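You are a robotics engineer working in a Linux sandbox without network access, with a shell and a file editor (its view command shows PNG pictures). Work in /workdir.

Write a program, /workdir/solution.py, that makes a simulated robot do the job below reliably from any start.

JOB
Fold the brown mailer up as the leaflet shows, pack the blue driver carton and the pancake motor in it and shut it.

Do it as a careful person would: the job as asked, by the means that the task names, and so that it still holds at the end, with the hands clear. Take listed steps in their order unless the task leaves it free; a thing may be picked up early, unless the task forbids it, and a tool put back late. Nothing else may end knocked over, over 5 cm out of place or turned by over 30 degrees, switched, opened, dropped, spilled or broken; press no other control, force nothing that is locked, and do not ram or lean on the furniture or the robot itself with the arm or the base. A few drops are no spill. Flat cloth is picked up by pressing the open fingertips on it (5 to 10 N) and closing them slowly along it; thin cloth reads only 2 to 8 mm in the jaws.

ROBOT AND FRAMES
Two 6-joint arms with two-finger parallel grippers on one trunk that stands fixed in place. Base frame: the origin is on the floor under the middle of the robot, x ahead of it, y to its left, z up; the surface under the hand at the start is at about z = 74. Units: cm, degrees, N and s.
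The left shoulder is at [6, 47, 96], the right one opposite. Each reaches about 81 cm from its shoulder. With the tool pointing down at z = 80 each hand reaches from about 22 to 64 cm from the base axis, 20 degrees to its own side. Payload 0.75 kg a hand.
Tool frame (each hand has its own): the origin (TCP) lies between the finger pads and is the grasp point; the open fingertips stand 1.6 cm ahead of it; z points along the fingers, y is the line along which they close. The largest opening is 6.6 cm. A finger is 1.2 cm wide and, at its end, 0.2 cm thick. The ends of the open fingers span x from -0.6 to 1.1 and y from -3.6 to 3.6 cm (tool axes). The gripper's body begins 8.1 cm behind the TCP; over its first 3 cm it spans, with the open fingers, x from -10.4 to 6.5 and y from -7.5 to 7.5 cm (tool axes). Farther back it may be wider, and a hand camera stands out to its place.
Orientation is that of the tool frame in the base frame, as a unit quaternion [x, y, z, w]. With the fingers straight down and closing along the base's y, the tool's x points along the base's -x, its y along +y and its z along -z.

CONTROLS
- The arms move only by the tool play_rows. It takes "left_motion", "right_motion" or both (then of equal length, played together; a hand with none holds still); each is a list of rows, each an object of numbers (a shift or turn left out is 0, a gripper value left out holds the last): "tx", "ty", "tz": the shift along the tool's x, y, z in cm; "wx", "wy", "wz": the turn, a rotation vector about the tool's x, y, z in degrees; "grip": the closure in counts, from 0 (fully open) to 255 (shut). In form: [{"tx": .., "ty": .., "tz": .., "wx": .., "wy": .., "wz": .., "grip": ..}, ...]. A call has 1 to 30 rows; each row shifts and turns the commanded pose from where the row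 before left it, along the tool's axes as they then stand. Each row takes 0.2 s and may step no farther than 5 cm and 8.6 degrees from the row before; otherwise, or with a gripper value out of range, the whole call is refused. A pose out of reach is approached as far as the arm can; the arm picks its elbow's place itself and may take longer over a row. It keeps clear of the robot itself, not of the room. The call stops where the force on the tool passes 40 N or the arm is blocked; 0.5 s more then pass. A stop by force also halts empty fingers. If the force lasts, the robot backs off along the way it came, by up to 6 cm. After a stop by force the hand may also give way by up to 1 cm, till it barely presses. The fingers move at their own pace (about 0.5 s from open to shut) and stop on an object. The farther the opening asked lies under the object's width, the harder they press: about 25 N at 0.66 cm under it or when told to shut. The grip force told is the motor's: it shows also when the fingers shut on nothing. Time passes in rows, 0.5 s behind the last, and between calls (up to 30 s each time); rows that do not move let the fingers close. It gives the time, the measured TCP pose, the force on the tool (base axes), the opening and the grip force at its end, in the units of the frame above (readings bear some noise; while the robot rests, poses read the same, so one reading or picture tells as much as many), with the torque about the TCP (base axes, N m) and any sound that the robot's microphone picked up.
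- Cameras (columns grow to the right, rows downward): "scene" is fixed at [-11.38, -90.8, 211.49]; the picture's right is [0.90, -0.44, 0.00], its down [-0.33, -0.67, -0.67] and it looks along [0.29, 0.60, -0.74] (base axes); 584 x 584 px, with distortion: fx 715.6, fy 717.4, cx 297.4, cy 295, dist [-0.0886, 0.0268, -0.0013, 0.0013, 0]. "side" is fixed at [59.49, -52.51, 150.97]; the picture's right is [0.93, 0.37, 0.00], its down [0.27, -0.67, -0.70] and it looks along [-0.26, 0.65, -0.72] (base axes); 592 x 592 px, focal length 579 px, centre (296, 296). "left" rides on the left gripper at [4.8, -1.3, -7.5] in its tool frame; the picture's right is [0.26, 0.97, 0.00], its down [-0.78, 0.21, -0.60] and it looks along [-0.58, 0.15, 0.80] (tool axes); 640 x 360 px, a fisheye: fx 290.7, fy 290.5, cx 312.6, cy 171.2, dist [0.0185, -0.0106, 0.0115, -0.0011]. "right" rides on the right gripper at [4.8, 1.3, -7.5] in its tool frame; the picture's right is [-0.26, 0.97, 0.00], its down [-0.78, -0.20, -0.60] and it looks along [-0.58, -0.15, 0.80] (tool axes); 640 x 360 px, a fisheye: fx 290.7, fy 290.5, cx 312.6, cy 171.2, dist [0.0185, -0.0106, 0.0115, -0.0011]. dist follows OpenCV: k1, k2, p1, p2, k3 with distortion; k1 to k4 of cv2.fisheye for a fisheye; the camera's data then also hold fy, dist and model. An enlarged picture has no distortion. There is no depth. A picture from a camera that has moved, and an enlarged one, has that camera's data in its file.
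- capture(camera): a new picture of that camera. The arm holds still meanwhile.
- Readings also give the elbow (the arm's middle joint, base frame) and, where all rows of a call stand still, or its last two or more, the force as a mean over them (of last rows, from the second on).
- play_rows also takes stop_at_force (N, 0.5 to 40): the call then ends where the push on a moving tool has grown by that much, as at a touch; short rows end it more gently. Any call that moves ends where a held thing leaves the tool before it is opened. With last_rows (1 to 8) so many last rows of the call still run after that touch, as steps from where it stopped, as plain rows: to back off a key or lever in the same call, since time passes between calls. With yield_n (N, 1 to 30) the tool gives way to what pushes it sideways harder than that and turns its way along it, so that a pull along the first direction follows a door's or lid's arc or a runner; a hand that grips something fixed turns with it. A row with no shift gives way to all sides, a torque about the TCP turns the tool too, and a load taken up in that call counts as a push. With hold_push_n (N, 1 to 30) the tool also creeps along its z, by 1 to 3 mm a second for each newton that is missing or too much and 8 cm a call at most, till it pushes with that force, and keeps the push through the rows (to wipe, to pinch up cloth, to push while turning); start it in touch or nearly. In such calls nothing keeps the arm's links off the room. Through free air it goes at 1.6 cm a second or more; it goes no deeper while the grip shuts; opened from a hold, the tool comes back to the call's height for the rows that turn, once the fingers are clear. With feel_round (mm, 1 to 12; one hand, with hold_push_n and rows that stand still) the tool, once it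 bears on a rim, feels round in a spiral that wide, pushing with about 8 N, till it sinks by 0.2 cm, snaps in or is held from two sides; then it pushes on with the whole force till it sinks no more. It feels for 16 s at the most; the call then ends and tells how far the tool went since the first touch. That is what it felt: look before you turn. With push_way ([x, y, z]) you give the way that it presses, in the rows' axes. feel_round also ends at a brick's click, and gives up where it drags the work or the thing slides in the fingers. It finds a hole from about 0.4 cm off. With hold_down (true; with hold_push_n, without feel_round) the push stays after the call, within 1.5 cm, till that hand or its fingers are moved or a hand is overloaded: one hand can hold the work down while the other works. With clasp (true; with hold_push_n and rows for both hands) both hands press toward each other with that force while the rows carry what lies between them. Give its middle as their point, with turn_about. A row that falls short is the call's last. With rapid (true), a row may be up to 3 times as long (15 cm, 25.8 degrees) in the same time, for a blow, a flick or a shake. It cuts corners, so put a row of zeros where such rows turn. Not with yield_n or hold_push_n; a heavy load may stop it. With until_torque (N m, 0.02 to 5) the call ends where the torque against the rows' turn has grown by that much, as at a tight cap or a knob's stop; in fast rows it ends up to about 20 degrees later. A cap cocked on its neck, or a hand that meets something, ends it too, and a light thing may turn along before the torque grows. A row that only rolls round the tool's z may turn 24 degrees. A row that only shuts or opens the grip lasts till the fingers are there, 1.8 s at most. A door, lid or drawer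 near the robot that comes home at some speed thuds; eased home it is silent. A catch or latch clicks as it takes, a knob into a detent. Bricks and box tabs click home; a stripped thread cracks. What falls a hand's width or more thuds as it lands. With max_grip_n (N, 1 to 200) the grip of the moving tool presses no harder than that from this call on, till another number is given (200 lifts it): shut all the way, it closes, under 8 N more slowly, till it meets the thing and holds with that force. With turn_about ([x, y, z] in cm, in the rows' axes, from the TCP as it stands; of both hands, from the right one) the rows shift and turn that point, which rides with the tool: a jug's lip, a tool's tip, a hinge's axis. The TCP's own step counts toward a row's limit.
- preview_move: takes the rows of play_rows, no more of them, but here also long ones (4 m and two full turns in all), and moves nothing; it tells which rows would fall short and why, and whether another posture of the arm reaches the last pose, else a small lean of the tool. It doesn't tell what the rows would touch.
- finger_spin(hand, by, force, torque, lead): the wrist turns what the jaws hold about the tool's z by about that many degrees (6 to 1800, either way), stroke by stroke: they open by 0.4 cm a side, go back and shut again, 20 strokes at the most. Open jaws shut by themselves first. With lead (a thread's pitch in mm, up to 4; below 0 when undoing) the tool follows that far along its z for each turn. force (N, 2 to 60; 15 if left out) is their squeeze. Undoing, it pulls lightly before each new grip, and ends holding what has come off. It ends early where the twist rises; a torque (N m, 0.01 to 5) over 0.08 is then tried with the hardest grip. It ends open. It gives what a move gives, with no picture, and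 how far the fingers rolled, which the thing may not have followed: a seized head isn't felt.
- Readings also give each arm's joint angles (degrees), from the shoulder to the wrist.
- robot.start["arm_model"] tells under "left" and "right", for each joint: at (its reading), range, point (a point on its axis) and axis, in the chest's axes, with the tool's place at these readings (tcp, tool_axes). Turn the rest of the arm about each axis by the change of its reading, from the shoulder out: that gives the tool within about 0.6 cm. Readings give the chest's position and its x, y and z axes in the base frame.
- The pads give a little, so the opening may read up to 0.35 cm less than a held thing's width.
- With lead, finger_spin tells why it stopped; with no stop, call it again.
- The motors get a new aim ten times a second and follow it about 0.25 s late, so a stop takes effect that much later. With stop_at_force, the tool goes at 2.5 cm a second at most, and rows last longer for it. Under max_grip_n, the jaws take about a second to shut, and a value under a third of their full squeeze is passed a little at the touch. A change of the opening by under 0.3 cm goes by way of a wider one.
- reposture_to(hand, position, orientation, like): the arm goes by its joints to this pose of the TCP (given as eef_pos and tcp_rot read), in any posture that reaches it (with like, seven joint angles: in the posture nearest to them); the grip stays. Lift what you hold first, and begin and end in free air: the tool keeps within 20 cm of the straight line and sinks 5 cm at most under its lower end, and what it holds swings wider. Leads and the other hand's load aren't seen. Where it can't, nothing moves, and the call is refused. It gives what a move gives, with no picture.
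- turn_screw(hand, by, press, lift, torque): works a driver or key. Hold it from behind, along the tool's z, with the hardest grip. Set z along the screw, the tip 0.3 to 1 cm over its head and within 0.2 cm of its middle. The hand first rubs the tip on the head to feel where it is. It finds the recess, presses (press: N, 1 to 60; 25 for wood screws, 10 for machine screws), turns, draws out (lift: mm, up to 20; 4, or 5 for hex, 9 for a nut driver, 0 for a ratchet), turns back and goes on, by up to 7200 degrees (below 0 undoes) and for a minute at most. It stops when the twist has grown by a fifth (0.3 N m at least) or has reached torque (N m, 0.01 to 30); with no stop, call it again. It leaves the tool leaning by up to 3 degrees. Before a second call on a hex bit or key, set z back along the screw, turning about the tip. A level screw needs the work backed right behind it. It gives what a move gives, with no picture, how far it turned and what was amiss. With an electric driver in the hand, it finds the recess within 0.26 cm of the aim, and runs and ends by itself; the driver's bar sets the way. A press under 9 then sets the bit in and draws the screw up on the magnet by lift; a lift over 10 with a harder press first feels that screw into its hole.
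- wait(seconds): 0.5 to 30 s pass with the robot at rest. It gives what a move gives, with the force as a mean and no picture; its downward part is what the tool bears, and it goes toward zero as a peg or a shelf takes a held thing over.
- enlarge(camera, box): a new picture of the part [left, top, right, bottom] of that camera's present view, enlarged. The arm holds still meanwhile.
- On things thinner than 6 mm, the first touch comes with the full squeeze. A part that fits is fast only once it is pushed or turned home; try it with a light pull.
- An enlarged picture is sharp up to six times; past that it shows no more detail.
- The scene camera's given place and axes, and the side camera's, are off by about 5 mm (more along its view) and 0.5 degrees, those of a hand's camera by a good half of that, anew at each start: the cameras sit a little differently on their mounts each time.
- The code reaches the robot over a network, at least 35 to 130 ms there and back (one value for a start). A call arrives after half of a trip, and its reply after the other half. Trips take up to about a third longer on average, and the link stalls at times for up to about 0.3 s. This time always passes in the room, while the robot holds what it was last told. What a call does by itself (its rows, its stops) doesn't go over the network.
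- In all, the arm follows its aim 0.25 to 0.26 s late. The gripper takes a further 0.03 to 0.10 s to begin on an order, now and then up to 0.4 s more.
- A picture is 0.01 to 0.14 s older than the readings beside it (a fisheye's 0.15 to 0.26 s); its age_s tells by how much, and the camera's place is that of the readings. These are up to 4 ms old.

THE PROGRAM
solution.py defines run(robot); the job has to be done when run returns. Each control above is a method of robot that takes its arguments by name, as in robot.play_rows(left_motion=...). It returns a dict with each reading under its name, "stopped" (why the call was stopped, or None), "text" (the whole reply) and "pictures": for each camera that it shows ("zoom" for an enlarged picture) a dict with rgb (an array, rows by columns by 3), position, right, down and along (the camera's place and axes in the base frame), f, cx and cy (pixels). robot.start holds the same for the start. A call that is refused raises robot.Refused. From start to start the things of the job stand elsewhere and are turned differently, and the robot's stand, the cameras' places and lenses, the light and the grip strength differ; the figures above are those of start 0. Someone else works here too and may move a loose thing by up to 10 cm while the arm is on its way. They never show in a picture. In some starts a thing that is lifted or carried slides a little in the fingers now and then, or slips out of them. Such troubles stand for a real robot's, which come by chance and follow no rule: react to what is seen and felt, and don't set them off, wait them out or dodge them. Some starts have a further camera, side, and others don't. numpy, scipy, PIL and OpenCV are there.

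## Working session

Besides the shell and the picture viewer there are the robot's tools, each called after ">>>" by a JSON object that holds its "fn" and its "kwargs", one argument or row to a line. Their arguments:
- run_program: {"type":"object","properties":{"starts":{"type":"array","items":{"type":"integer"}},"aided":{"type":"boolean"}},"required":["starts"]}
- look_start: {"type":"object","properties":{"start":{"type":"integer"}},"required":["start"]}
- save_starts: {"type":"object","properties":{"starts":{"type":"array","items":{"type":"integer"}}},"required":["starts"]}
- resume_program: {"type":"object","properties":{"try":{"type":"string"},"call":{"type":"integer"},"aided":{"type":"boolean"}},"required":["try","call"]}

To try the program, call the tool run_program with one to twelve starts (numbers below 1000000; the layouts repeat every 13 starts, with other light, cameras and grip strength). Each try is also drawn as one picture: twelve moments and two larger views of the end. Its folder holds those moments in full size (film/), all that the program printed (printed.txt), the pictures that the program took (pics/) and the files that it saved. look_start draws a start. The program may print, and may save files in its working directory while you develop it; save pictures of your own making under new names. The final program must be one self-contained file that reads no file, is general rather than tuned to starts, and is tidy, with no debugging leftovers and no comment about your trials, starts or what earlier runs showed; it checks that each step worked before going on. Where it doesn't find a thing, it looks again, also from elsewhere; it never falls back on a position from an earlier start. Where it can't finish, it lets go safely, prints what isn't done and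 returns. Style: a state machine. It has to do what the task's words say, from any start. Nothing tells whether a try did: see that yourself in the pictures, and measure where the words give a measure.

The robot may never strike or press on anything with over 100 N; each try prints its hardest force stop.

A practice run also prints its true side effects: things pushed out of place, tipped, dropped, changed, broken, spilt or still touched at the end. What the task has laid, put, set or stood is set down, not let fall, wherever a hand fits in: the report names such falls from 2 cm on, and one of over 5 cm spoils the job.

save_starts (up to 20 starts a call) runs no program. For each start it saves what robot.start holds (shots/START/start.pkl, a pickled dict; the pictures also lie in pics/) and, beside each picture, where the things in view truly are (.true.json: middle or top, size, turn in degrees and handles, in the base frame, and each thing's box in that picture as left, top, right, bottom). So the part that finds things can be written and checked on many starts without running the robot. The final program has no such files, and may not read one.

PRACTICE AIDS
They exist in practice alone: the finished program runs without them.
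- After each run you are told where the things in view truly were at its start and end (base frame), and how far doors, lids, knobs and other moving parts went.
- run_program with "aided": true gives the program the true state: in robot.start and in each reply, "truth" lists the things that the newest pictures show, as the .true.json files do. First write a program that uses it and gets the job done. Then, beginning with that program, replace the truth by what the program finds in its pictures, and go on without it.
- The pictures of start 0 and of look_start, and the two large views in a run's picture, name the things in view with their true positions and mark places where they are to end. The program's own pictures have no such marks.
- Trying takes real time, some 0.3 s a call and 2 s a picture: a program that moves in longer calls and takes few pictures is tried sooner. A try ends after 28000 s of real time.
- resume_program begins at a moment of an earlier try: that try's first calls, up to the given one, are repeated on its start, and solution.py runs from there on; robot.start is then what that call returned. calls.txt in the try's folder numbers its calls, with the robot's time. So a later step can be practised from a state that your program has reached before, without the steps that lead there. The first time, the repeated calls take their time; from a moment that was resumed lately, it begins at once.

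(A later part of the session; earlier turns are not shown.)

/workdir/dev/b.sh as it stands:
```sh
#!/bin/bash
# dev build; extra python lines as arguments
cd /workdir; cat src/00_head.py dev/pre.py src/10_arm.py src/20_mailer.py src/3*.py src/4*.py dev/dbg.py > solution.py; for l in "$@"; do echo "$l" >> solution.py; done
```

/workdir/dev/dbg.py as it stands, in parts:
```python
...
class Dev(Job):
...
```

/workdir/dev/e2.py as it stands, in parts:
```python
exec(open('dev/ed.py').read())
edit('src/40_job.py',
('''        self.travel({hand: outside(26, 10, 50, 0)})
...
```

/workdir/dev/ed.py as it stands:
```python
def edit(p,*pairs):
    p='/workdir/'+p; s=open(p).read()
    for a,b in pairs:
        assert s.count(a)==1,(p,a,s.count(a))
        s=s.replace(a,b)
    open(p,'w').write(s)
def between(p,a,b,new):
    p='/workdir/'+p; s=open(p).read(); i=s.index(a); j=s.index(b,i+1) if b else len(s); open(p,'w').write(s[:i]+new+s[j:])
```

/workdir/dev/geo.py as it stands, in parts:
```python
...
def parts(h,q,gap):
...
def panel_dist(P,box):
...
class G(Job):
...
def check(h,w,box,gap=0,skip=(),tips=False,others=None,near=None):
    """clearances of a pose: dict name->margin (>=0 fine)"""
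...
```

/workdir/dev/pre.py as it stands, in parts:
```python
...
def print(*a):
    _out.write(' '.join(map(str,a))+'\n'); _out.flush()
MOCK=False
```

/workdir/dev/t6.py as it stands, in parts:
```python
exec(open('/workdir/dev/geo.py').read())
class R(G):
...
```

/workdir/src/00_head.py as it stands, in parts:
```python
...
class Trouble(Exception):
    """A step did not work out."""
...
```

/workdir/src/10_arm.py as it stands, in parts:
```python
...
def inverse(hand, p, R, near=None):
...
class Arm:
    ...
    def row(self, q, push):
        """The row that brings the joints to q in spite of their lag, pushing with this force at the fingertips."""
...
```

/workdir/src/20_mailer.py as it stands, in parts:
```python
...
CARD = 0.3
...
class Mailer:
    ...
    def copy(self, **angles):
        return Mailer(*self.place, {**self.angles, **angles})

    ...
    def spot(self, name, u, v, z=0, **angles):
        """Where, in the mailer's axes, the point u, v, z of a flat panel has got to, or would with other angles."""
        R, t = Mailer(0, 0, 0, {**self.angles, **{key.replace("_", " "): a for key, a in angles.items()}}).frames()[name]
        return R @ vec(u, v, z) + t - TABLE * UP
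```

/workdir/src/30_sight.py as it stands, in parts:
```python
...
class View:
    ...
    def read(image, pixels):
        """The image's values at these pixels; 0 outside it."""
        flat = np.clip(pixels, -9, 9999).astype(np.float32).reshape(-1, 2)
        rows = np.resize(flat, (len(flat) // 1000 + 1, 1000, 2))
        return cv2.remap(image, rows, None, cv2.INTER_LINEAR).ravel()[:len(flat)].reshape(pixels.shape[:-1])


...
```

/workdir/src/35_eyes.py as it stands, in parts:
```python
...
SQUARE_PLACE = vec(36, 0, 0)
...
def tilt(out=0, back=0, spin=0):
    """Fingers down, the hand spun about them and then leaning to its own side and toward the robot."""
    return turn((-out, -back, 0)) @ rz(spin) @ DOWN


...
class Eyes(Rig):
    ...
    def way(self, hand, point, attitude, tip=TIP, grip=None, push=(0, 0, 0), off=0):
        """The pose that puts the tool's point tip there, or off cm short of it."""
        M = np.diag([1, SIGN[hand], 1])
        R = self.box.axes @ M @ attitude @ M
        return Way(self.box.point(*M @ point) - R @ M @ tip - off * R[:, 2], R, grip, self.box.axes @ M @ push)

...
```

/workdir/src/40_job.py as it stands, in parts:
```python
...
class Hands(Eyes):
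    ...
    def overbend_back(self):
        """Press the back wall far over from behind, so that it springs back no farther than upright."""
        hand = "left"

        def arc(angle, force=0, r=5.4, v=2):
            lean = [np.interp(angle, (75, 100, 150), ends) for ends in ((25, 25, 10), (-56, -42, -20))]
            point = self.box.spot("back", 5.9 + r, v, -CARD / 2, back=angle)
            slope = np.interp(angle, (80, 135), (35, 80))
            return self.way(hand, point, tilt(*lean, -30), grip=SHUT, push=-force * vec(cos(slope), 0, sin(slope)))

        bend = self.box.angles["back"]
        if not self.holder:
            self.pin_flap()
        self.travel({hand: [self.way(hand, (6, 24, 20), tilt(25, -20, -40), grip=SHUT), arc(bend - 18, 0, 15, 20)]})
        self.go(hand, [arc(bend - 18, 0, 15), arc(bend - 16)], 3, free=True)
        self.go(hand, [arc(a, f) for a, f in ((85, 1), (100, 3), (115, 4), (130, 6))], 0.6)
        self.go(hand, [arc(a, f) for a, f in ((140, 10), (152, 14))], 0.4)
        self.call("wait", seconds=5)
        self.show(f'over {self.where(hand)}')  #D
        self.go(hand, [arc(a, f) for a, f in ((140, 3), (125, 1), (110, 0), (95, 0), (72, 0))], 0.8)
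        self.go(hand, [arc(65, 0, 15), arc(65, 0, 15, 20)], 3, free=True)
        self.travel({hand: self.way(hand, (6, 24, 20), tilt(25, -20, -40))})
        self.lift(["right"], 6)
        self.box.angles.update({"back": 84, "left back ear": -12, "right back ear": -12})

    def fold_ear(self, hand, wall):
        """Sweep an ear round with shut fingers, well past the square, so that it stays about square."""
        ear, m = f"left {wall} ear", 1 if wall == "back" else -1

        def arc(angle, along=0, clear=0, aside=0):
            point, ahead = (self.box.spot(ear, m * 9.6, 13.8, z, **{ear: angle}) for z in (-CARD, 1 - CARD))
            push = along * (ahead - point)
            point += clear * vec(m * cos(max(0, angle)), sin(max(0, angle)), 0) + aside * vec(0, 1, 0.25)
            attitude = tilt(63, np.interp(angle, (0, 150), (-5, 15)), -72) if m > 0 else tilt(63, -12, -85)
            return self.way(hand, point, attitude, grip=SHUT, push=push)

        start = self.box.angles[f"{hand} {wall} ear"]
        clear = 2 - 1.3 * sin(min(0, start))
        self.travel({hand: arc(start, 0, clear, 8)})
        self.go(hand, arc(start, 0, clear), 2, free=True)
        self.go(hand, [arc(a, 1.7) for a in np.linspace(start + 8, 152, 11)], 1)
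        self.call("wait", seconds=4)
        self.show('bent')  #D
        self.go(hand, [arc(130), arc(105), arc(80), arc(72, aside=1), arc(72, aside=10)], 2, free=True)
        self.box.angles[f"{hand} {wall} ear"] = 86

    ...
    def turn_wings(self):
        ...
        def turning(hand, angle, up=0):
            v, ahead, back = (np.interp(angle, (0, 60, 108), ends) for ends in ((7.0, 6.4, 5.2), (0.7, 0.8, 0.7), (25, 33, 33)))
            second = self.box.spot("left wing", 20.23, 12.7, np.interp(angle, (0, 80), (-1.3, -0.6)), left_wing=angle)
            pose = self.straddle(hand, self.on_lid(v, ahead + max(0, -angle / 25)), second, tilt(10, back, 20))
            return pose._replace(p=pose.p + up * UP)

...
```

View /workdir/pics/a.png

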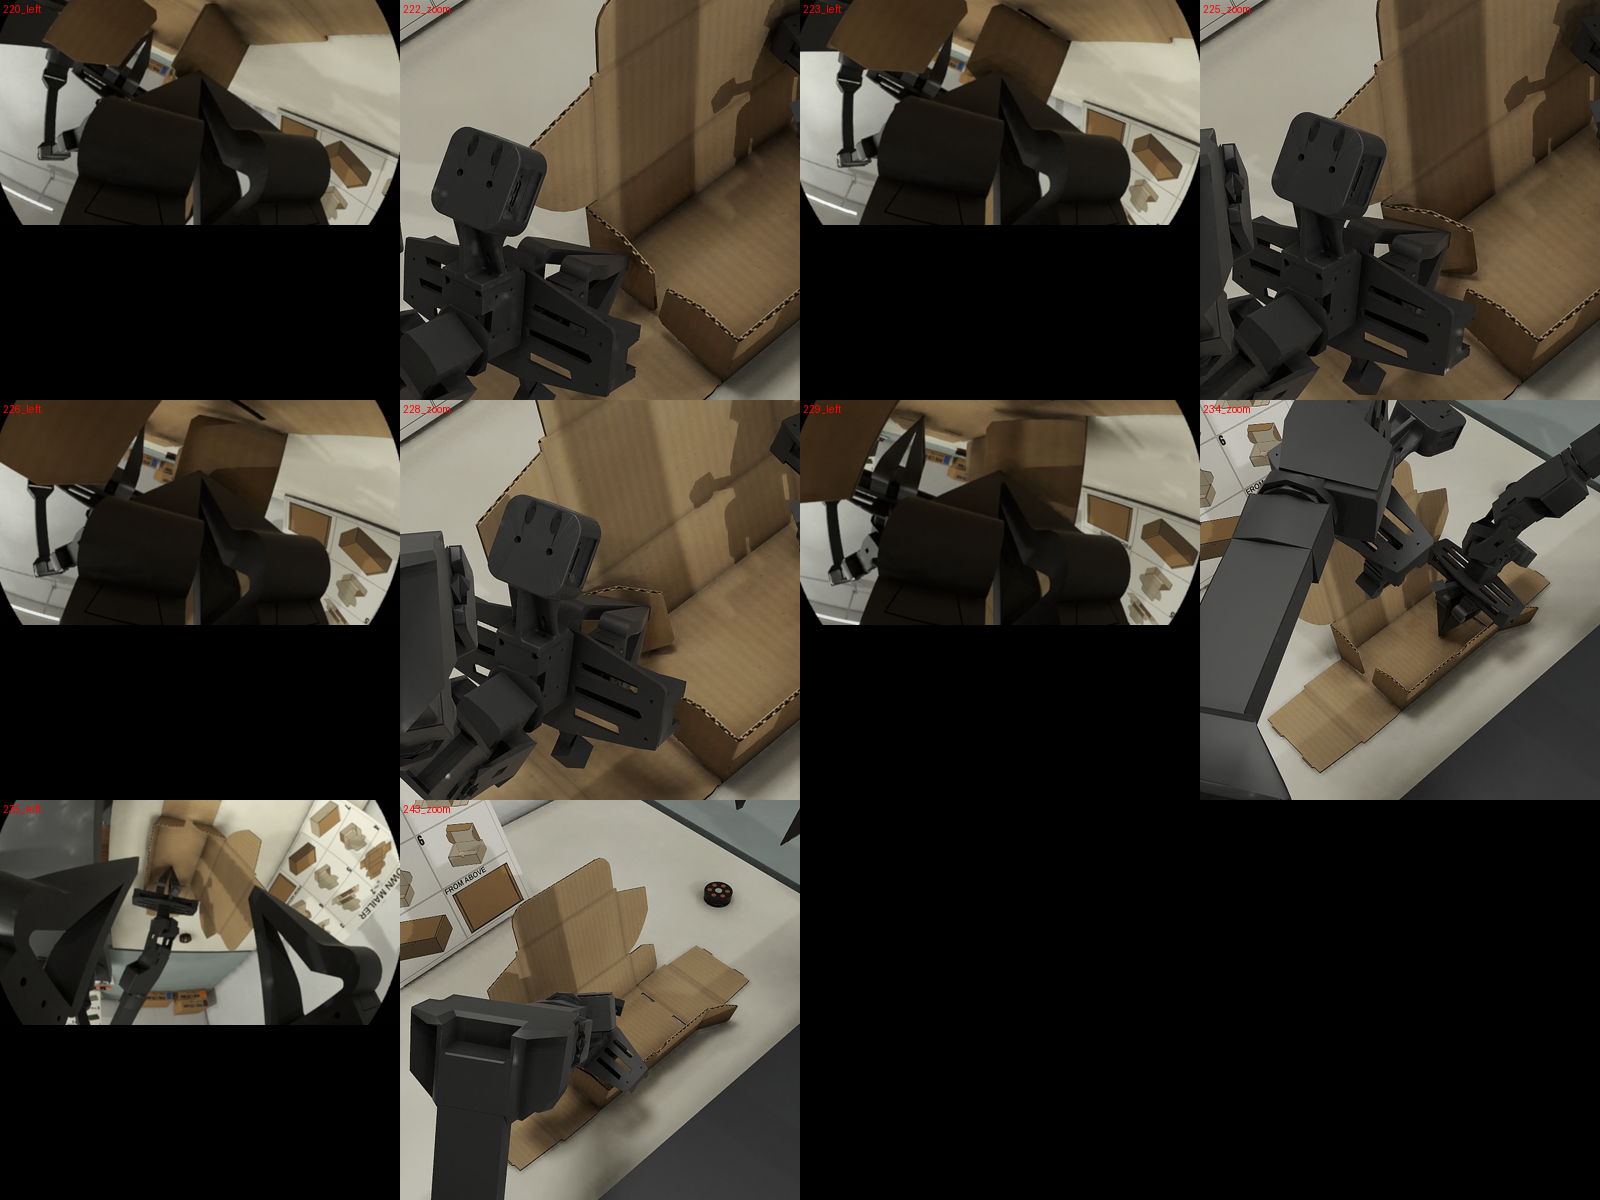

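```bash
cd /workdir && dev/b.sh PEEK=False >/dev/null; cat > dev/t4.py <<'E'
exec(open('/workdir/dev/geo.py').read())
def run_(att,r,label):
  print(label)
  back=83
  g=G(SQUARE_PLACE+(0,0.7,1),front=76,back=back,lid=4,left_front_ear=86)
  ear='left back ear'; m=1; row=[]
  for angle,db in ((-8,0),(25,4),(45,11),(60,13),(75,12),(95,9),(125,2),(152,-8)):
        point=g.box.spot(ear,r,13.8,-CARD,**{ear:angle})
        w=g.way('left',point,att(angle))
        b=g.box.copy(**{ear:angle,'back':back+db*(r-5.9)/3.7}); q=inverse('left',w.p,w.R); P=parts('left',q,0)
        c={(k,n):d for k,v in P.items() for n,d in panel_dist(v,b).items() if not(k=='tips' and n==ear) and not (k=='fingers' and n==ear)}
        (k,n),d=min(c.items(),key=lambda kv:kv[1])
        lw=min([(d,k,n) for (k,n),d in c.items() if n in('left wing','lid')])
        o,_,_=check('left',w,b)
        row.append(f'{angle}: {d:.1f} {k[:3]}/{n.replace("left ","")} (wing {lw[0]:.1f} {lw[1][:3]}) q{o["q5"]:.1f} t{o["table"]:.1f} s{o["stand"]:.0f}')
  print('\n    '.join(['']+row)[1:])
run_(lambda a:tilt(63,np.interp(a,(0,150),(-5,15)),-72),9.6,'now')
run_(lambda a:tilt(63,np.interp(a,(0,150),(-5,15)),-72),8.8,'low')
run_(lambda a:tilt(62,np.interp(a,(0,60,150),(0,14,20)),-72),8.8,'low, back')
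run_(lambda a:tilt(62,np.interp(a,(0,60,150),(0,10,15)),-80),8.8,'low, spin')
run_(lambda a:tilt(62,np.interp(a,(0,60,150),(0,10,15)),-62),8.8,'low, spin-')
E
python3 dev/t4.py
```

```text
now
    -8: 2.7 eye/inner (wing 3.6 tip) q4.1 t2.3 s15
    25: 2.7 eye/inner (wing 3.8 tip) q3.9 t2.5 s14
    45: 2.8 eye/inner (wing 3.2 tip) q3.7 t2.5 s13
    60: 2.6 fin/wing (wing 2.6 fin) q3.6 t2.6 s12
    75: 2.1 tip/wing (wing 2.1 tip) q3.5 t2.6 s11
    95: 1.3 fin/wing (wing 1.3 fin) q3.3 t2.5 s11
    125: 1.4 tip/front ear (wing 1.5 d40) q3.1 t2.2 s11
    152: 0.8 rai/wing (wing 0.8 rai) q2.9 t1.9 s11
low
    -8: 2.1 eye/inner (wing 4.1 tip) q4.1 t1.5 s15
    25: 2.0 eye/inner (wing 4.3 tip) q3.9 t1.7 s14
    45: 2.0 eye/inner (wing 3.8 fin) q3.7 t1.8 s13
    60: 2.0 eye/inner (wing 3.3 fin) q3.6 t1.8 s12
    75: 2.0 eye/inner (wing 2.8 d40) q3.5 t1.8 s11
    95: 1.7 d40/wing (wing 1.7 d40) q3.4 t1.7 s11
    125: 1.2 tip/front ear (wing 1.5 d40) q3.2 t1.4 s11
    152: 1.2 rai/wing (wing 1.2 rai) q3.0 t1.1 s11
low, back
    -8: 2.1 eye/inner (wing 4.1 tip) q3.8 t1.5 s15
    25: 1.9 eye/inner (wing 4.4 tip) q3.5 t1.6 s13
    45: 1.8 eye/inner (wing 3.9 tip) q3.5 t1.6 s12
    60: 1.7 eye/inner (wing 3.4 tip) q3.5 t1.5 s11
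    75: 1.7 eye/inner (wing 2.9 fin) q3.4 t1.5 s10
    95: 1.6 eye/inner (wing 2.5 d40) q3.3 t1.4 s9
    125: 0.9 tip/front ear (wing 2.4 rai) q3.1 t1.2 s9
    152: 1.0 fin/front ear (wing 1.3 rai) q3.0 t1.0 s10
low, spin
    -8: 2.0 eye/inner (wing 4.3 tip) q3.8 t1.3 s15
    25: 1.8 eye/inner (wing 4.3 tip) q3.6 t1.5 s13
    45: 1.8 eye/inner (wing 3.7 tip) q3.5 t1.6 s12
    60: 1.8 eye/inner (wing 3.1 fin) q3.4 t1.6 s11
    75: 1.8 eye/inner (wing 2.6 fin) q3.4 t1.6 s11
    95: 1.8 eye/inner (wing 2.2 fin) q3.2 t1.6 s10
    125: 1.3 fin/front ear (wing 1.6 rai) q3.0 t1.4 s10
    152: 0.4 rai/wing (wing 0.4 rai) q2.9 t1.1 s11
low, spin-
    -8: 2.2 eye/inner (wing 3.8 fin) q3.8 t1.9 s15
    25: 2.3 eye/inner (wing 4.3 tip) q3.6 t2.0 s13
    45: 2.2 eye/inner (wing 3.9 fin) q3.5 t2.0 s12
    60: 2.1 eye/inner (wing 3.5 fin) q3.4 t1.9 s11
    75: 2.2 eye/inner (wing 3.0 d40) q3.3 t2.0 s11
    95: 1.8 tip/front ear (wing 1.9 d40) q3.2 t1.9 s10
    125: 0.5 d40/wing (wing 0.5 d40) q3.0 t1.7 s10
    152: 1.1 fin/front ear (wing 1.3 d40) q2.9 t1.5 s11
```

```bash
cd /workdir && cat > dev/e3.py <<'E'
exec(open('dev/ed.py').read())
edit('src/40_job.py',
('''        ear, m = f"left {wall} ear", 1 if wall == "back" else -1
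''','''        ear, m, u = f"left {wall} ear", *((1, 8.6) if wall == "back" else (-1, -9.6))
'''),
('''self.box.spot(ear, m * 9.6, 13.8''','''self.box.spot(ear, u, 13.8'''),
('''tilt(63, np.interp(angle, (0, 150), (-5, 15)), -72)''','''tilt(61, np.interp(angle, (0, 60, 150), (-2, 8, 17)), -72)'''))
E
python3 dev/e3.py
python3 - <<'E'
s=open('/workdir/dev/t4.py').read()
s=s[:s.index("run_(lambda")]+"run_(lambda a:tilt(61,np.interp(a,(0,60,150),(-2,8,17)),-72),8.6,'new')\n"
exec(s)
E
cat > dev/p_sprung.py <<'E'
_peek=Dev.peek
def peek(s,tag):
    _peek(s,tag)
    pick='left' if int(s.arms['left'].cal[0]*1000)%2 else 'right'
    if tag=='up' and s.what==f'rolling the {pick} wall' and s.tries[s.what]==1 and not MOCK: raise Trouble('forced')
Dev.peek=peek
E
dev/b.sh PEEK=False; python3 dev/mock.py | grep -v '^\[' | cut -c1-170 | tail -42
```

```text
new
    -8: 2.1 eye/inner (wing 4.1 fin) q3.8 t1.6 s15
    25: 2.0 eye/inner (wing 4.3 d40) q3.5 t1.7 s14
    45: 2.0 eye/inner (wing 3.8 d40) q3.4 t1.8 s12
    60: 1.9 eye/inner (wing 3.3 d40) q3.3 t1.7 s11
    75: 1.9 eye/inner (wing 2.7 d40) q3.2 t1.7 s11
    95: 1.6 d40/wing (wing 1.6 d40) q3.1 t1.7 s10
    125: 1.0 tip/front ear (wing 2.1 fin) q2.9 t1.4 s10
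    152: 1.1 rai/wing (wing 1.1 rai) q2.8 t1.1 s10
165 roll_side:1284/seat_side:1300 [ 36  31 122 112  43 -66] hands 0.6
166 roll_side:1284/seat_side:1302 [ 13  17 135  90  53 -62] hands 0.7
167 side_walls:1661/roll_side:1285 [ 31   0 127  22  38 105] l rail-front 0.2; l d405-left front ear 0.5; l rail-lid 0.6; l rail-tuck 0.7
--- seating the right wall 1
178 enter:1010/hold:1000 [ 54  26  95   8  38 139] r rail-tuck 0.7
179 hold:1001/press:988 [ 54  38  97  12  25 134] r fingers-right top 0.4; r fingers-right inner 0.3; r fingers-right front ear 0.6
180 hold:1001/press:989 [ 54  38  97  13  24 134] r fingers-right front ear 0.6; r fingers-right top 0.4; r fingers-right inner 0.2; r rail-front 0.7
--- creasing the left flap 1
--- rolling the left wall 1
193 side_walls:1661/roll_side:1273 [ 35  32 122 115  48 -69] l rail-table 0.7
195 side_walls:1661/roll_side:1276 [ 58  37  81  13  33 139] r fingers-right front ear 0.6; r fingers-right top 0.4; r fingers-right inner 0.2; r rail-lid 0.6; r rail-tuc
196 side_walls:1661/roll_side:1277 [ 34  35 122 116  50 -72] [ 60  50  74  14  27 139] r rail-lid 0.6; r rail-tuck 0.7; hands 0.4; r rail-front 0.6
197 side_walls:1661/roll_side:1281 [ 34  35 122 116  50 -72] [ 60  51  74  15  26 138] r rail-front 0.1; hands 0.4
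198 side_walls:1661/roll_side:1283 [ 31  27 126 110  49 -67] hands 1.1
199 roll_side:1284/seat_side:1294 [ 36  29 122 110  43 -63] hands 0.8
200 roll_side:1284/seat_side:1295 [ 36  31 122 112  43 -66] hands 0.8
201 roll_side:1284/seat_side:1299 [ 36  31 122 112  43 -66] [ 60  51  74  14  27 139] r rail-front 0.1; hands 0.6
202 roll_side:1284/seat_side:1300 [ 36  31 122 112  43 -66] hands 0.6
203 roll_side:1284/seat_side:1299 [ 36  31 122 112  43 -66] [ 60  51  74  14  27 139] r rail-front 0.4; hands 0.6
204 roll_side:1284/seat_side:1300 [ 36  31 122 112  43 -66] hands 0.6
205 roll_side:1284/seat_side:1302 [ 13  17 135  90  53 -62] hands 0.7
206 side_walls:1661/roll_side:1285 [ 31   0 127  22  38 105] r rail-front 0.2; r d405-right front ear 0.4; r d405-right outer 0.5; r d405-right top 0.1; r d405-right inne
--- seating the left wall 1
--- packing the pancake motor 1
hover pancake motor [ 47. -34.   0.] [ 47. -34.   0.]
224 pack:1678/put_in:1355 [  59   46   77   -9   53 -116] r fingers-right top 0.5; r fingers-right inner 0.4
--- packing the driver carton 1
hover driver carton [42. 47.  0.] [42. 47.  0.]
237 pack:1678/put_in:1355 [  59   46   77   -9   53 -116] l fingers-left top 0.7; l fingers-left inner 0.5
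--- turning the wings in 1
--- setting the wings 1
--- centring the box 1
258 centred:1701/shove:1066 [ 31  34 131 117  50 -80] [ 38  36 125 122  46 -76] l fingers-left top 0.5
--- creasing the tuck 1
265 shut:1730/crease_tuck:1427 [  73   44  101 -128   76   60] [33 57 68 62 73  3] l wrist-stand 0.6
--- tucking the lid in 1
274 shut:1733/tuck_in:1460 [ 48  38  63  24  65 -50] [34 58 65 62 73  5] r fingers-back 0.6
275 shut:1733/tuck_in:1462 [ 49  35  69  24  61 -49] [34 58 65 62 73  5] r fingers-back 0.6
276 shut:1733/tuck_in:1465 [ 69  31  96 -34  31   5] [34 57 66 62 73  5] r fingers-back 0.6
--- pressing the lid home 1
DONE 916.2000000000003 114 
time 916 calls 286
```

```bash
cd /workdir && dev/b.sh PEEK=False "$(cat dev/p_sprung.py)" && python3 -m py_compile solution.py && tail -8 solution.py
```

```text
        if not STRICT and not UNTIL and not MOCK: job.give_up(reason)
PEEK=False
_peek=Dev.peek
def peek(s,tag):
    _peek(s,tag)
    pick='left' if int(s.arms['left'].cal[0]*1000)%2 else 'right'
    if tag=='up' and s.what==f'rolling the {pick} wall' and s.tries[s.what]==1 and not MOCK: raise Trouble('forced')
Dev.peek=peek
```

>>> {"fn": "run_program", "kwargs": {
  "starts": [26,27,28,29,30,31,32,33,34,35],
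  "aided": true
}}

```text
start 26: the program ran to its end; ended at 1225 s after 481 calls; force stops 0; side effects: none; picture: runs/101_start26/film.png
truly, at the start (base frame, cm): brown mailer middle [34.3, 14.3, 74.1], turned -93.0 degrees; blue driver carton middle [31.2, 41.9, 74.9], turned -10.0 degrees; brown mailer inside top [34.7, 14.3, 74.3], turned -93.0 degrees; pancake motor middle [42.0, -20.8, 74.9], turned -80.0 degrees; brown mailer right front ear middle [24.6, 2.7, 74.1], turned to -0.0 degrees (shut 90.0, open 0.0); brown mailer right outer wall middle [33.5, 1.3, 74.1], turned to -0.0 degrees (shut 90.0, open 0.0); brown mailer right wall top middle [33.3, -2.2, 74.1], turned to 0.0 degrees (shut 90.0, open 0.0); brown mailer right inner wall middle [33.1, -5.6, 74.1], turned to 0.0 degrees (shut 90.0, open 0.0); brown mailer front wall middle [25.3, 14.8, 74.1], turned to 0.0 degrees (shut 90.0, open 0.0); brown mailer right back ear middle [42.4, 1.6, 74.1], turned to 0.0 degrees (shut 90.0, open 0.0); brown mailer left inner wall middle [35.5, 34.2, 74.1], turned to 0.0 degrees (shut 90.0, open 0.0); brown mailer left wall top middle [35.3, 30.7, 74.1], turned to 0.0 degrees (shut 90.0, open 0.0); brown mailer left back ear middle [43.9, 25.8, 74.1], turned to 0.0 degrees (shut 90.0, open 0.0); brown mailer left outer wall middle [35.1, 27.3, 74.1], turned to -0.0 degrees (shut 90.0, open 0.0); brown mailer back wall middle [43.3, 13.7, 74.1], turned to -0.0 degrees (shut 90.0, open 0.0); brown mailer left lid wing middle [52.9, 24.2, 74.1], turned to 0.0 degrees (shut 90.0, open 0.0)
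truly, at the end (base frame, cm): brown mailer middle [32.8, 2.7, 74.1], turned -92.0 degrees; blue driver carton middle [32.4, 6.0, 75.2], turned 179.0 degrees; brown mailer inside top [33.2, 2.7, 74.3], turned -92.0 degrees; pancake motor middle [32.1, -0.5, 75.2], turned 100.0 degrees; brown mailer right wall top middle [32.5, -6.8, 80.4], turned to 91.8 degrees (shut 90.0, open 0.0); brown mailer left wall top middle [33.0, 12.3, 80.4], turned to 91.4 degrees (shut 90.0, open 0.0); brown mailer right front ear middle [29.0, -6.7, 77.4], turned to 89.5 degrees (shut 90.0, open 0.0); brown mailer left front ear middle [29.5, 12.3, 77.4], turned to 89.5 degrees (shut 90.0, open 0.0); brown mailer right lid wing middle [32.6, -5.8, 77.9], turned to 94.3 degrees (shut 90.0, open 0.0); brown mailer left lid wing middle [33.1, 11.3, 77.9], turned to 93.4 degrees (shut 90.0, open 0.0); brown mailer right outer wall middle [32.5, -7.1, 77.3], turned to 89.6 degrees (shut 90.0, open 0.0); brown mailer left outer wall middle [33.1, 12.6, 77.3], turned to 89.6 degrees (shut 90.0, open 0.0); brown mailer right inner wall middle [32.5, -6.4, 77.3], turned to 87.6 degrees (shut 90.0, open 0.0); brown mailer left inner wall middle [33.0, 11.9, 77.3], turned to 88.0 degrees (shut 90.0, open 0.0); brown mailer right back ear middle [35.7, -6.9, 77.1], turned to 89.5 degrees (shut 90.0, open 0.0); brown mailer lid middle [32.8, 2.7, 80.2], turned to 91.1 degrees (shut 90.0, open 0.0)
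truly, parts that move: brown mailer right front ear turns from 90 (shut) to 0 (open) degrees: -0 at the start, -36.6 to 155.7 on the way, 89.5 at the end; brown mailer right outer wall turns from 90 (shut) to 0 (open) degrees: -0 at the start, -0.1 to 90.8 on the way, 89.6 at the end; brown mailer right wall top turns from 90 (shut) to 0 (open) degrees: 0 at the start, -0.2 to 94.2 on the way, 91.8 at the end; brown mailer right inner wall turns from 90 (shut) to 0 (open) degrees: 0 at the start, 0 to 124.4 on the way, 87.6 at the end; brown mailer front wall turns from 90 (shut) to 0 (open) degrees: 0 at the start, 0 to 149.1 on the way, 85 at the end; brown mailer right back ear turns from 90 (shut) to 0 (open) degrees: 0 at the start, -21.5 to 154.7 on the way, 89.5 at the end; brown mailer left inner wall turns from 90 (shut) to 0 (open) degrees: 0 at the start, -0.1 to 124.2 on the way, 88 at the end; brown mailer left wall top turns from 90 (shut) to 0 (open) degrees: 0 at the start, -0.3 to 93.6 on the way, 91.4 at the end

start 27: the program ran to its end; ended at 1231 s after 466 calls; force stops 0; side effects: none; picture: runs/101_start27/film.png
truly, at the start (base frame, cm): brown mailer middle [33.3, 13.9, 74.1], turned -71.0 degrees; blue driver carton middle [40.8, 40.0, 74.9], turned -6.0 degrees; brown mailer inside top [33.7, 14.1, 74.3], turned -71.0 degrees; pancake motor middle [26.4, -22.8, 74.9], turned -96.0 degrees; brown mailer left back ear middle [37.8, 28.3, 74.1], turned to 0.0 degrees (shut 90.0, open 0.0); brown mailer left wall top middle [27.9, 29.5, 74.1], turned to 0.0 degrees (shut 90.0, open 0.0); brown mailer left inner wall middle [26.8, 32.8, 74.1], turned to 0.0 degrees (shut 90.0, open 0.0); brown mailer left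 outer wall middle [29.0, 26.2, 74.1], turned to -0.0 degrees (shut 90.0, open 0.0); brown mailer left lid wing middle [46.7, 30.2, 74.1], turned to 0.0 degrees (shut 90.0, open 0.0); brown mailer left front ear middle [20.9, 22.5, 74.1], turned to -0.0 degrees (shut 90.0, open 0.0); brown mailer right front ear middle [28.8, -0.4, 74.1], turned to -0.0 degrees (shut 90.0, open 0.0); brown mailer back wall middle [41.9, 16.9, 74.1], turned to -0.0 degrees (shut 90.0, open 0.0); brown mailer right outer wall middle [37.5, 1.6, 74.1], turned to -0.0 degrees (shut 90.0, open 0.0); brown mailer right wall top middle [38.6, -1.7, 74.1], turned to 0.0 degrees (shut 90.0, open 0.0); brown mailer front wall middle [24.7, 11.0, 74.1], turned to 0.0 degrees (shut 90.0, open 0.0); brown mailer lid middle [50.2, 19.8, 74.1], turned to -0.0 degrees (shut 90.0, open 0.0)
truly, at the end (base frame, cm): brown mailer middle [33.0, 2.3, 74.1], turned -92.0 degrees; blue driver carton middle [32.9, 5.7, 75.2], turned 179.0 degrees; pancake motor middle [32.3, -1.2, 75.2], turned 83.0 degrees; brown mailer left wall top middle [33.3, 11.8, 80.4], turned to 92.9 degrees (shut 90.0, open 0.0); brown mailer right wall top middle [32.7, -7.2, 80.4], turned to 91.9 degrees (shut 90.0, open 0.0); brown mailer left front ear middle [29.9, 11.9, 77.3], turned to 89.5 degrees (shut 90.0, open 0.0); brown mailer right front ear middle [29.3, -7.1, 77.3], turned to 89.5 degrees (shut 90.0, open 0.0); brown mailer left lid wing middle [33.4, 10.8, 77.9], turned to 93.9 degrees (shut 90.0, open 0.0); brown mailer right lid wing middle [32.9, -6.3, 77.9], turned to 93.1 degrees (shut 90.0, open 0.0); brown mailer left outer wall middle [33.4, 12.1, 77.3], turned to 89.6 degrees (shut 90.0, open 0.0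); brown mailer right outer wall middle [32.7, -7.6, 77.3], turned to 89.6 degrees (shut 90.0, open 0.0); brown mailer left inner wall middle [33.3, 11.4, 77.3], turned to 86.5 degrees (shut 90.0, open 0.0); brown mailer right inner wall middle [32.8, -6.8, 77.3], turned to 87.4 degrees (shut 90.0, open 0.0); brown mailer left back ear middle [36.6, 11.7, 77.1], turned to 89.5 degrees (shut 90.0, open 0.0); brown mailer lid middle [33.1, 2.3, 80.2], turned to 91.7 degrees (shut 90.0, open 0.0); brown mailer front wall middle [27.0, 2.5, 77.3], turned to 86.4 degrees (shut 90.0, open 0.0)
truly, parts that move: brown mailer left back ear turns from 90 (shut) to 0 (open) degrees: 0 at the start, -25.8 to 151.7 on the way, 89.5 at the end; brown mailer left wall top turns from 90 (shut) to 0 (open) degrees: 0 at the start, -1.6 to 94.4 on the way, 92.9 at the end; brown mailer left inner wall turns from 90 (shut) to 0 (open) degrees: 0 at the start, -0.1 to 110.2 on the way, 86.5 at the end; brown mailer left outer wall turns from 90 (shut) to 0 (open) degrees: -0 at the start, -0.1 to 90.4 on the way, 89.6 at the end; brown mailer left lid wing turns from 90 (shut) to 0 (open) degrees: 0 at the start, 0 to 160.6 on the way, 93.9 at the end; brown mailer left front ear turns from 90 (shut) to 0 (open) degrees: -0 at the start, -33 to 149.5 on the way, 89.5 at the end; brown mailer right front ear turns from 90 (shut) to 0 (open) degrees: -0 at the start, -33 to 153.9 on the way, 89.5 at the end; brown mailer back wall turns from 90 (shut) to 0 (open) degrees: -0 at the start, -0 to 147.2 on the way, 90.6 at the end

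start 28: the program ran to its end; ended at 1102 s after 407 calls; force stops 0; side effects: none; picture: runs/101_start28/film.png
truly, at the start (base frame, cm): brown mailer middle [33.1, 12.7, 74.1], turned -79.0 degrees; blue driver carton middle [41.2, 46.3, 74.9], turned -14.0 degrees; brown mailer inside top [33.5, 12.8, 74.3], turned -79.0 degrees; pancake motor middle [32.3, -24.1, 74.9], turned -79.0 degrees; brown mailer left back ear middle [39.6, 26.3, 74.1], turned to 0.0 degrees (shut 90.0, open 0.0); brown mailer left lid wing middle [48.7, 26.9, 74.1], turned to 0.0 degrees (shut 90.0, open 0.0); brown mailer left inner wall middle [29.3, 32.3, 74.1], turned to 0.0 degrees (shut 90.0, open 0.0); brown mailer left wall top middle [30.0, 28.9, 74.1], turned to 0.0 degrees (shut 90.0, open 0.0); brown mailer left outer wall middle [30.6, 25.5, 74.1], turned to -0.0 degrees (shut 90.0, open 0.0); brown mailer back wall middle [42.0, 14.4, 74.1], turned to -0.0 degrees (shut 90.0, open 0.0); brown mailer lid middle [50.7, 16.0, 74.1], turned to -0.0 degrees (shut 90.0, open 0.0); brown mailer right front ear middle [26.6, -0.9, 74.1], turned to -0.0 degrees (shut 90.0, open 0.0); brown mailer left front ear middle [22.0, 22.9, 74.1], turned to -0.0 degrees (shut 90.0, open 0.0); brown mailer right wall top middle [36.1, -3.5, 74.1], turned to 0.0 degrees (shut 90.0, open 0.0); brown mailer right outer wall middle [35.5, -0.1, 74.1], turned to -0.0 degrees (shut 90.0, open 0.0); brown mailer right inner wall middle [36.8, -6.9, 74.1], turned to 0.0 degrees (shut 90.0, open 0.0)
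truly, at the end (base frame, cm): brown mailer middle [32.5, 2.9, 74.1], turned -91.0 degrees; blue driver carton middle [32.1, 6.1, 75.2], turned 178.0 degrees; brown mailer inside top [32.9, 2.9, 74.3], turned -91.0 degrees; pancake motor middle [32.5, -0.5, 75.2], turned 99.0 degrees; brown mailer left wall top middle [32.7, 12.4, 80.4], turned to 92.0 degrees (shut 90.0, open 0.0); brown mailer right wall top middle [32.3, -6.6, 80.4], turned to 92.0 degrees (shut 90.0, open 0.0); brown mailer left front ear middle [29.1, 12.5, 77.4], turned to 89.5 degrees (shut 90.0, open 0.0); brown mailer right front ear middle [28.8, -6.5, 77.4], turned to 89.5 degrees (shut 90.0, open 0.0); brown mailer left lid wing middle [32.9, 11.4, 77.9], turned to 94.0 degrees (shut 90.0, open 0.0); brown mailer right lid wing middle [32.5, -5.7, 77.9], turned to 93.8 degrees (shut 90.0, open 0.0); brown mailer left outer wall middle [32.7, 12.8, 77.3], turned to 89.6 degrees (shut 90.0, open 0.0); brown mailer right outer wall middle [32.3, -7.0, 77.3], turned to 89.6 degrees (shut 90.0, open 0.0); brown mailer left inner wall middle [32.7, 12.0, 77.3], turned to 87.4 degrees (shut 90.0, open 0.0); brown mailer right inner wall middle [32.3, -6.2, 77.3], turned to 87.4 degrees (shut 90.0, open 0.0); brown mailer left back ear middle [36.0, 12.3, 77.2], turned to 89.5 degrees (shut 90.0, open 0.0); brown mailer lid middle [32.7, 2.9, 80.2], turned to 92.5 degrees (shut 90.0, open 0.0)
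truly, parts that move: brown mailer left back ear turns from 90 (shut) to 0 (open) degrees: 0 at the start, -26.1 to 152.1 on the way, 89.5 at the end; brown mailer left lid wing turns from 90 (shut) to 0 (open) degrees: 0 at the start, 0 to 160.8 on the way, 94 at the end; brown mailer left inner wall turns from 90 (shut) to 0 (open) degrees: 0 at the start, 0 to 125.4 on the way, 87.4 at the end; brown mailer left wall top turns from 90 (shut) to 0 (open) degrees: 0 at the start, -0.3 to 93.9 on the way, 92 at the end; brown mailer left outer wall turns from 90 (shut) to 0 (open) degrees: -0 at the start, -0 to 91.4 on the way, 89.6 at the end; brown mailer back wall turns from 90 (shut) to 0 (open) degrees: -0 at the start, -0 to 147.3 on the way, 89.8 at the end; brown mailer lid turns from 90 (shut) to 0 (open) degrees: -0 at the start, -1.4 to 92.6 on the way, 92.5 at the end; brown mailer right front ear turns from 90 (shut) to 0 (open) degrees: -0 at the start, -32.7 to 154 on the way, 89.5 at the end

start 29: the program ran to its end; ended at 1184 s after 459 calls; force stops 0; side effects: none; picture: runs/101_start29/film.png
truly, at the start (base frame, cm): brown mailer middle [34.7, 8.8, 74.1], turned -60.0 degrees; blue driver carton middle [31.9, 43.7, 74.9], turned -14.0 degrees; brown mailer inside top [35.0, 9.0, 74.3], turned -60.0 degrees; pancake motor middle [43.7, -16.2, 74.9], turned -113.0 degrees; brown mailer right front ear middle [32.9, -6.2, 74.1], turned to -0.0 degrees (shut 90.0, open 0.0); brown mailer right outer wall middle [41.1, -2.5, 74.1], turned to -0.0 degrees (shut 90.0, open 0.0); brown mailer right wall top middle [42.8, -5.6, 74.1], turned to 0.0 degrees (shut 90.0, open 0.0); brown mailer right inner wall middle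 [44.5, -8.5, 74.1], turned to 0.0 degrees (shut 90.0, open 0.0); brown mailer front wall middle [26.8, 4.3, 74.1], turned to 0.0 degrees (shut 90.0, open 0.0); brown mailer right back ear middle [48.4, 2.6, 74.1], turned to 0.0 degrees (shut 90.0, open 0.0); brown mailer left lid wing middle [44.9, 27.3, 74.1], turned to 0.0 degrees (shut 90.0, open 0.0); brown mailer back wall middle [42.6, 13.2, 74.1], turned to -0.0 degrees (shut 90.0, open 0.0); brown mailer left back ear middle [36.4, 23.7, 74.1], turned to 0.0 degrees (shut 90.0, open 0.0); brown mailer left inner wall middle [24.8, 26.1, 74.1], turned to 0.0 degrees (shut 90.0, open 0.0); brown mailer left wall top middle [26.5, 23.1, 74.1], turned to 0.0 degrees (shut 90.0, open 0.0); brown mailer right lid wing middle [55.8, 8.1, 74.1], turned to 0.0 degrees (shut 90.0, open 0.0)
truly, at the end (base frame, cm): brown mailer middle [34.0, 2.6, 74.1], turned -91.0 degrees; blue driver carton middle [33.6, 6.0, 75.2], turned 179.0 degrees; brown mailer inside top [34.4, 2.6, 74.3], turned -91.0 degrees; pancake motor middle [33.5, -0.9, 75.2], turned 152.0 degrees; brown mailer left wall top middle [34.1, 12.2, 80.4], turned to 92.1 degrees (shut 90.0, open 0.0); brown mailer right wall top middle [33.9, -6.9, 80.4], turned to 91.9 degrees (shut 90.0, open 0.0); brown mailer left front ear middle [30.7, 12.2, 77.3], turned to 89.5 degrees (shut 90.0, open 0.0); brown mailer left lid wing middle [34.2, 11.2, 77.9], turned to 93.7 degrees (shut 90.0, open 0.0); brown mailer right front ear middle [30.4, -6.8, 77.3], turned to 89.6 degrees (shut 90.0, open 0.0); brown mailer right lid wing middle [34.0, -5.9, 77.9], turned to 93.7 degrees (shut 90.0, open 0.0); brown mailer left outer wall middle [34.1, 12.5, 77.3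], turned to 89.6 degrees (shut 90.0, open 0.0); brown mailer left inner wall middle [34.1, 11.8, 77.3], turned to 87.3 degrees (shut 90.0, open 0.0); brown mailer right outer wall middle [33.9, -7.2, 77.3], turned to 89.6 degrees (shut 90.0, open 0.0); brown mailer right inner wall middle [33.9, -6.5, 77.3], turned to 87.4 degrees (shut 90.0, open 0.0); brown mailer left back ear middle [37.3, 12.1, 77.1], turned to 89.5 degrees (shut 90.0, open 0.0); brown mailer lid middle [34.0, 2.6, 80.2], turned to 91.1 degrees (shut 90.0, open 0.0)
truly, parts that move: brown mailer right front ear turns from 90 (shut) to 0 (open) degrees: -0 at the start, -33.6 to 157.2 on the way, 89.6 at the end; brown mailer right outer wall turns from 90 (shut) to 0 (open) degrees: -0 at the start, -0.1 to 90.5 on the way, 89.6 at the end; brown mailer right wall top turns from 90 (shut) to 0 (open) degrees: 0 at the start, -0.2 to 94.2 on the way, 91.9 at the end; brown mailer right inner wall turns from 90 (shut) to 0 (open) degrees: 0 at the start, 0 to 125.7 on the way, 87.4 at the end; brown mailer front wall turns from 90 (shut) to 0 (open) degrees: 0 at the start, 0 to 148.4 on the way, 86.5 at the end; brown mailer right back ear turns from 90 (shut) to 0 (open) degrees: 0 at the start, -33.6 to 152.6 on the way, 89.5 at the end; brown mailer left lid wing turns from 90 (shut) to 0 (open) degrees: 0 at the start, 0 to 161.9 on the way, 93.7 at the end; brown mailer back wall turns from 90 (shut) to 0 (open) degrees: -0 at the start, -0 to 149.9 on the way, 91.2 at the end

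start 30: the program ran to its end; ended at 973 s after 378 calls; force stops 0; side effects: none; picture: runs/101_start30/film.png
truly, at the start (base frame, cm): brown mailer middle [34.3, 14.2, 74.1], turned -115.0 degrees; blue driver carton middle [27.7, 45.6, 74.9], turned 10.0 degrees; brown mailer inside top [34.7, 14.0, 74.3], turned -115.0 degrees; pancake motor middle [36.5, -21.3, 74.9], turned -85.0 degrees; brown mailer right outer wall middle [28.8, 2.4, 74.1], turned to -0.0 degrees (shut 90.0, open 0.0); brown mailer right wall top middle [27.3, -0.8, 74.1], turned to 0.0 degrees (shut 90.0, open 0.0); brown mailer right inner wall middle [25.9, -3.9, 74.1], turned to 0.0 degrees (shut 90.0, open 0.0); brown mailer right back ear middle [37.3, -0.6, 74.1], turned to 0.0 degrees (shut 90.0, open 0.0); brown mailer right front ear middle [21.1, 6.9, 74.1], turned to -0.0 degrees (shut 90.0, open 0.0); brown mailer back wall middle [42.5, 10.3, 74.1], turned to -0.0 degrees (shut 90.0, open 0.0); brown mailer front wall middle [26.1, 18.0, 74.1], turned to 0.0 degrees (shut 90.0, open 0.0); brown mailer left front ear middle [31.3, 28.9, 74.1], turned to -0.0 degrees (shut 90.0, open 0.0); brown mailer left wall top middle [41.3, 29.1, 74.1], turned to 0.0 degrees (shut 90.0, open 0.0); brown mailer left outer wall middle [39.8, 25.9, 74.1], turned to -0.0 degrees (shut 90.0, open 0.0); brown mailer right lid wing middle [46.0, -3.5, 74.1], turned to 0.0 degrees (shut 90.0, open 0.0); brown mailer left inner wall middle [42.7, 32.2, 74.1], turned to 0.0 degrees (shut 90.0, open 0.0)
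truly, at the end (base frame, cm): brown mailer middle [36.7, 4.1, 74.1], turned -93.0 degrees; blue driver carton middle [27.7, 45.6, 74.9], turned 10.0 degrees; brown mailer inside top [37.1, 4.1, 74.3], turned -93.0 degrees; pancake motor middle [46.6, -33.6, 74.9], turned -85.0 degrees; brown mailer tuck flap middle [43.6, 3.7, 94.7], turned to 0.3 degrees (shut 90.0, open 0.0); brown mailer right lid wing middle [42.7, -7.3, 86.2], turned to 1.1 degrees (shut 90.0, open 0.0); brown mailer lid middle [43.4, 3.7, 86.2], turned to 4.2 degrees (shut 90.0, open 0.0); brown mailer right wall top middle [36.1, -5.4, 80.5], turned to 87.0 degrees (shut 90.0, open 0.0); brown mailer right inner wall middle [36.1, -5.0, 77.4], turned to 92.4 degrees (shut 90.0, open 0.0); brown mailer right outer wall middle [36.1, -5.7, 77.3], turned to 89.6 degrees (shut 90.0, open 0.0); brown mailer right front ear middle [32.9, -5.2, 77.1], turned to 89.5 degrees (shut 90.0, open 0.0); brown mailer right back ear middle [39.7, -5.6, 77.4], turned to 89.5 degrees (shut 90.0, open 0.0); brown mailer left lid wing middle [44.0, 14.7, 86.2], turned to 0.7 degrees (shut 90.0, open 0.0); brown mailer front wall middle [30.8, 4.4, 77.3], turned to 91.1 degrees (shut 90.0, open 0.0); brown mailer back wall middle [42.9, 3.7, 77.3], turned to 84.1 degrees (shut 90.0, open 0.0); brown mailer left front ear middle [34.0, 13.8, 77.1], turned to 88.4 degrees (shut 90.0, open 0.0)
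truly, parts that move: brown mailer right outer wall turns from 90 (shut) to 0 (open) degrees: -0 at the start, -0.1 to 91.6 on the way, 89.6 at the end; brown mailer right wall top turns from 90 (shut) to 0 (open) degrees: 0 at the start, -0.3 to 88.9 on the way, 87 at the end; brown mailer right inner wall turns from 90 (shut) to 0 (open) degrees: 0 at the start, 0 to 123.4 on the way, 92.4 at the end; brown mailer right back ear turns from 90 (shut) to 0 (open) degrees: 0 at the start, -21.1 to 153.1 on the way, 89.5 at the end; brown mailer right front ear turns from 90 (shut) to 0 (open) degrees: -0 at the start, -28.9 to 157.5 on the way, 89.5 at the end; brown mailer back wall turns from 90 (shut) to 0 (open) degrees: -0 at the start, -0 to 145.5 on the way, 84.1 at the end; brown mailer front wall turns from 90 (shut) to 0 (open) degrees: 0 at the start, 0 to 147.3 on the way, 91.1 at the end; brown mailer left front ear turns from 90 (shut) to 0 (open) degrees: -0 at the start, -28.9 to 154.1 on the way, 88.4 at the end

start 31: the program ran to its end; ended at 1140 s after 430 calls; force stops 0; side effects: none; picture: runs/101_start31/film.png
truly, at the start (base frame, cm): brown mailer middle [35.7, 7.8, 74.1], turned -67.0 degrees; blue driver carton middle [40.0, 30.7, 74.9], turned 13.0 degrees; brown mailer inside top [36.1, 8.0, 74.3], turned -67.0 degrees; pancake motor middle [46.7, -20.7, 74.9], turned -82.0 degrees; brown mailer left back ear middle [39.3, 22.5, 74.1], turned to 0.0 degrees (shut 90.0, open 0.0); brown mailer left outer wall middle [30.7, 19.9, 74.1], turned to -0.0 degrees (shut 90.0, open 0.0); brown mailer left wall top middle [29.4, 23.1, 74.1], turned to 0.0 degrees (shut 90.0, open 0.0); brown mailer left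 lid wing middle [48.1, 24.9, 74.1], turned to 0.0 degrees (shut 90.0, open 0.0); brown mailer left inner wall middle [28.1, 26.2, 74.1], turned to 0.0 degrees (shut 90.0, open 0.0); brown mailer right front ear middle [32.1, -6.8, 74.1], turned to -0.0 degrees (shut 90.0, open 0.0); brown mailer right wall top middle [42.0, -7.4, 74.1], turned to 0.0 degrees (shut 90.0, open 0.0); brown mailer right outer wall middle [40.7, -4.2, 74.1], turned to -0.0 degrees (shut 90.0, open 0.0); brown mailer back wall middle [44.1, 11.3, 74.1], turned to -0.0 degrees (shut 90.0, open 0.0); brown mailer right inner wall middle [43.3, -10.6, 74.1], turned to 0.0 degrees (shut 90.0, open 0.0); brown mailer lid middle [52.3, 14.7, 74.1], turned to -0.0 degrees (shut 90.0, open 0.0); brown mailer left front ear middle [22.8, 15.6, 74.1], turned to -0.0 degrees (shut 90.0, open 0.0)
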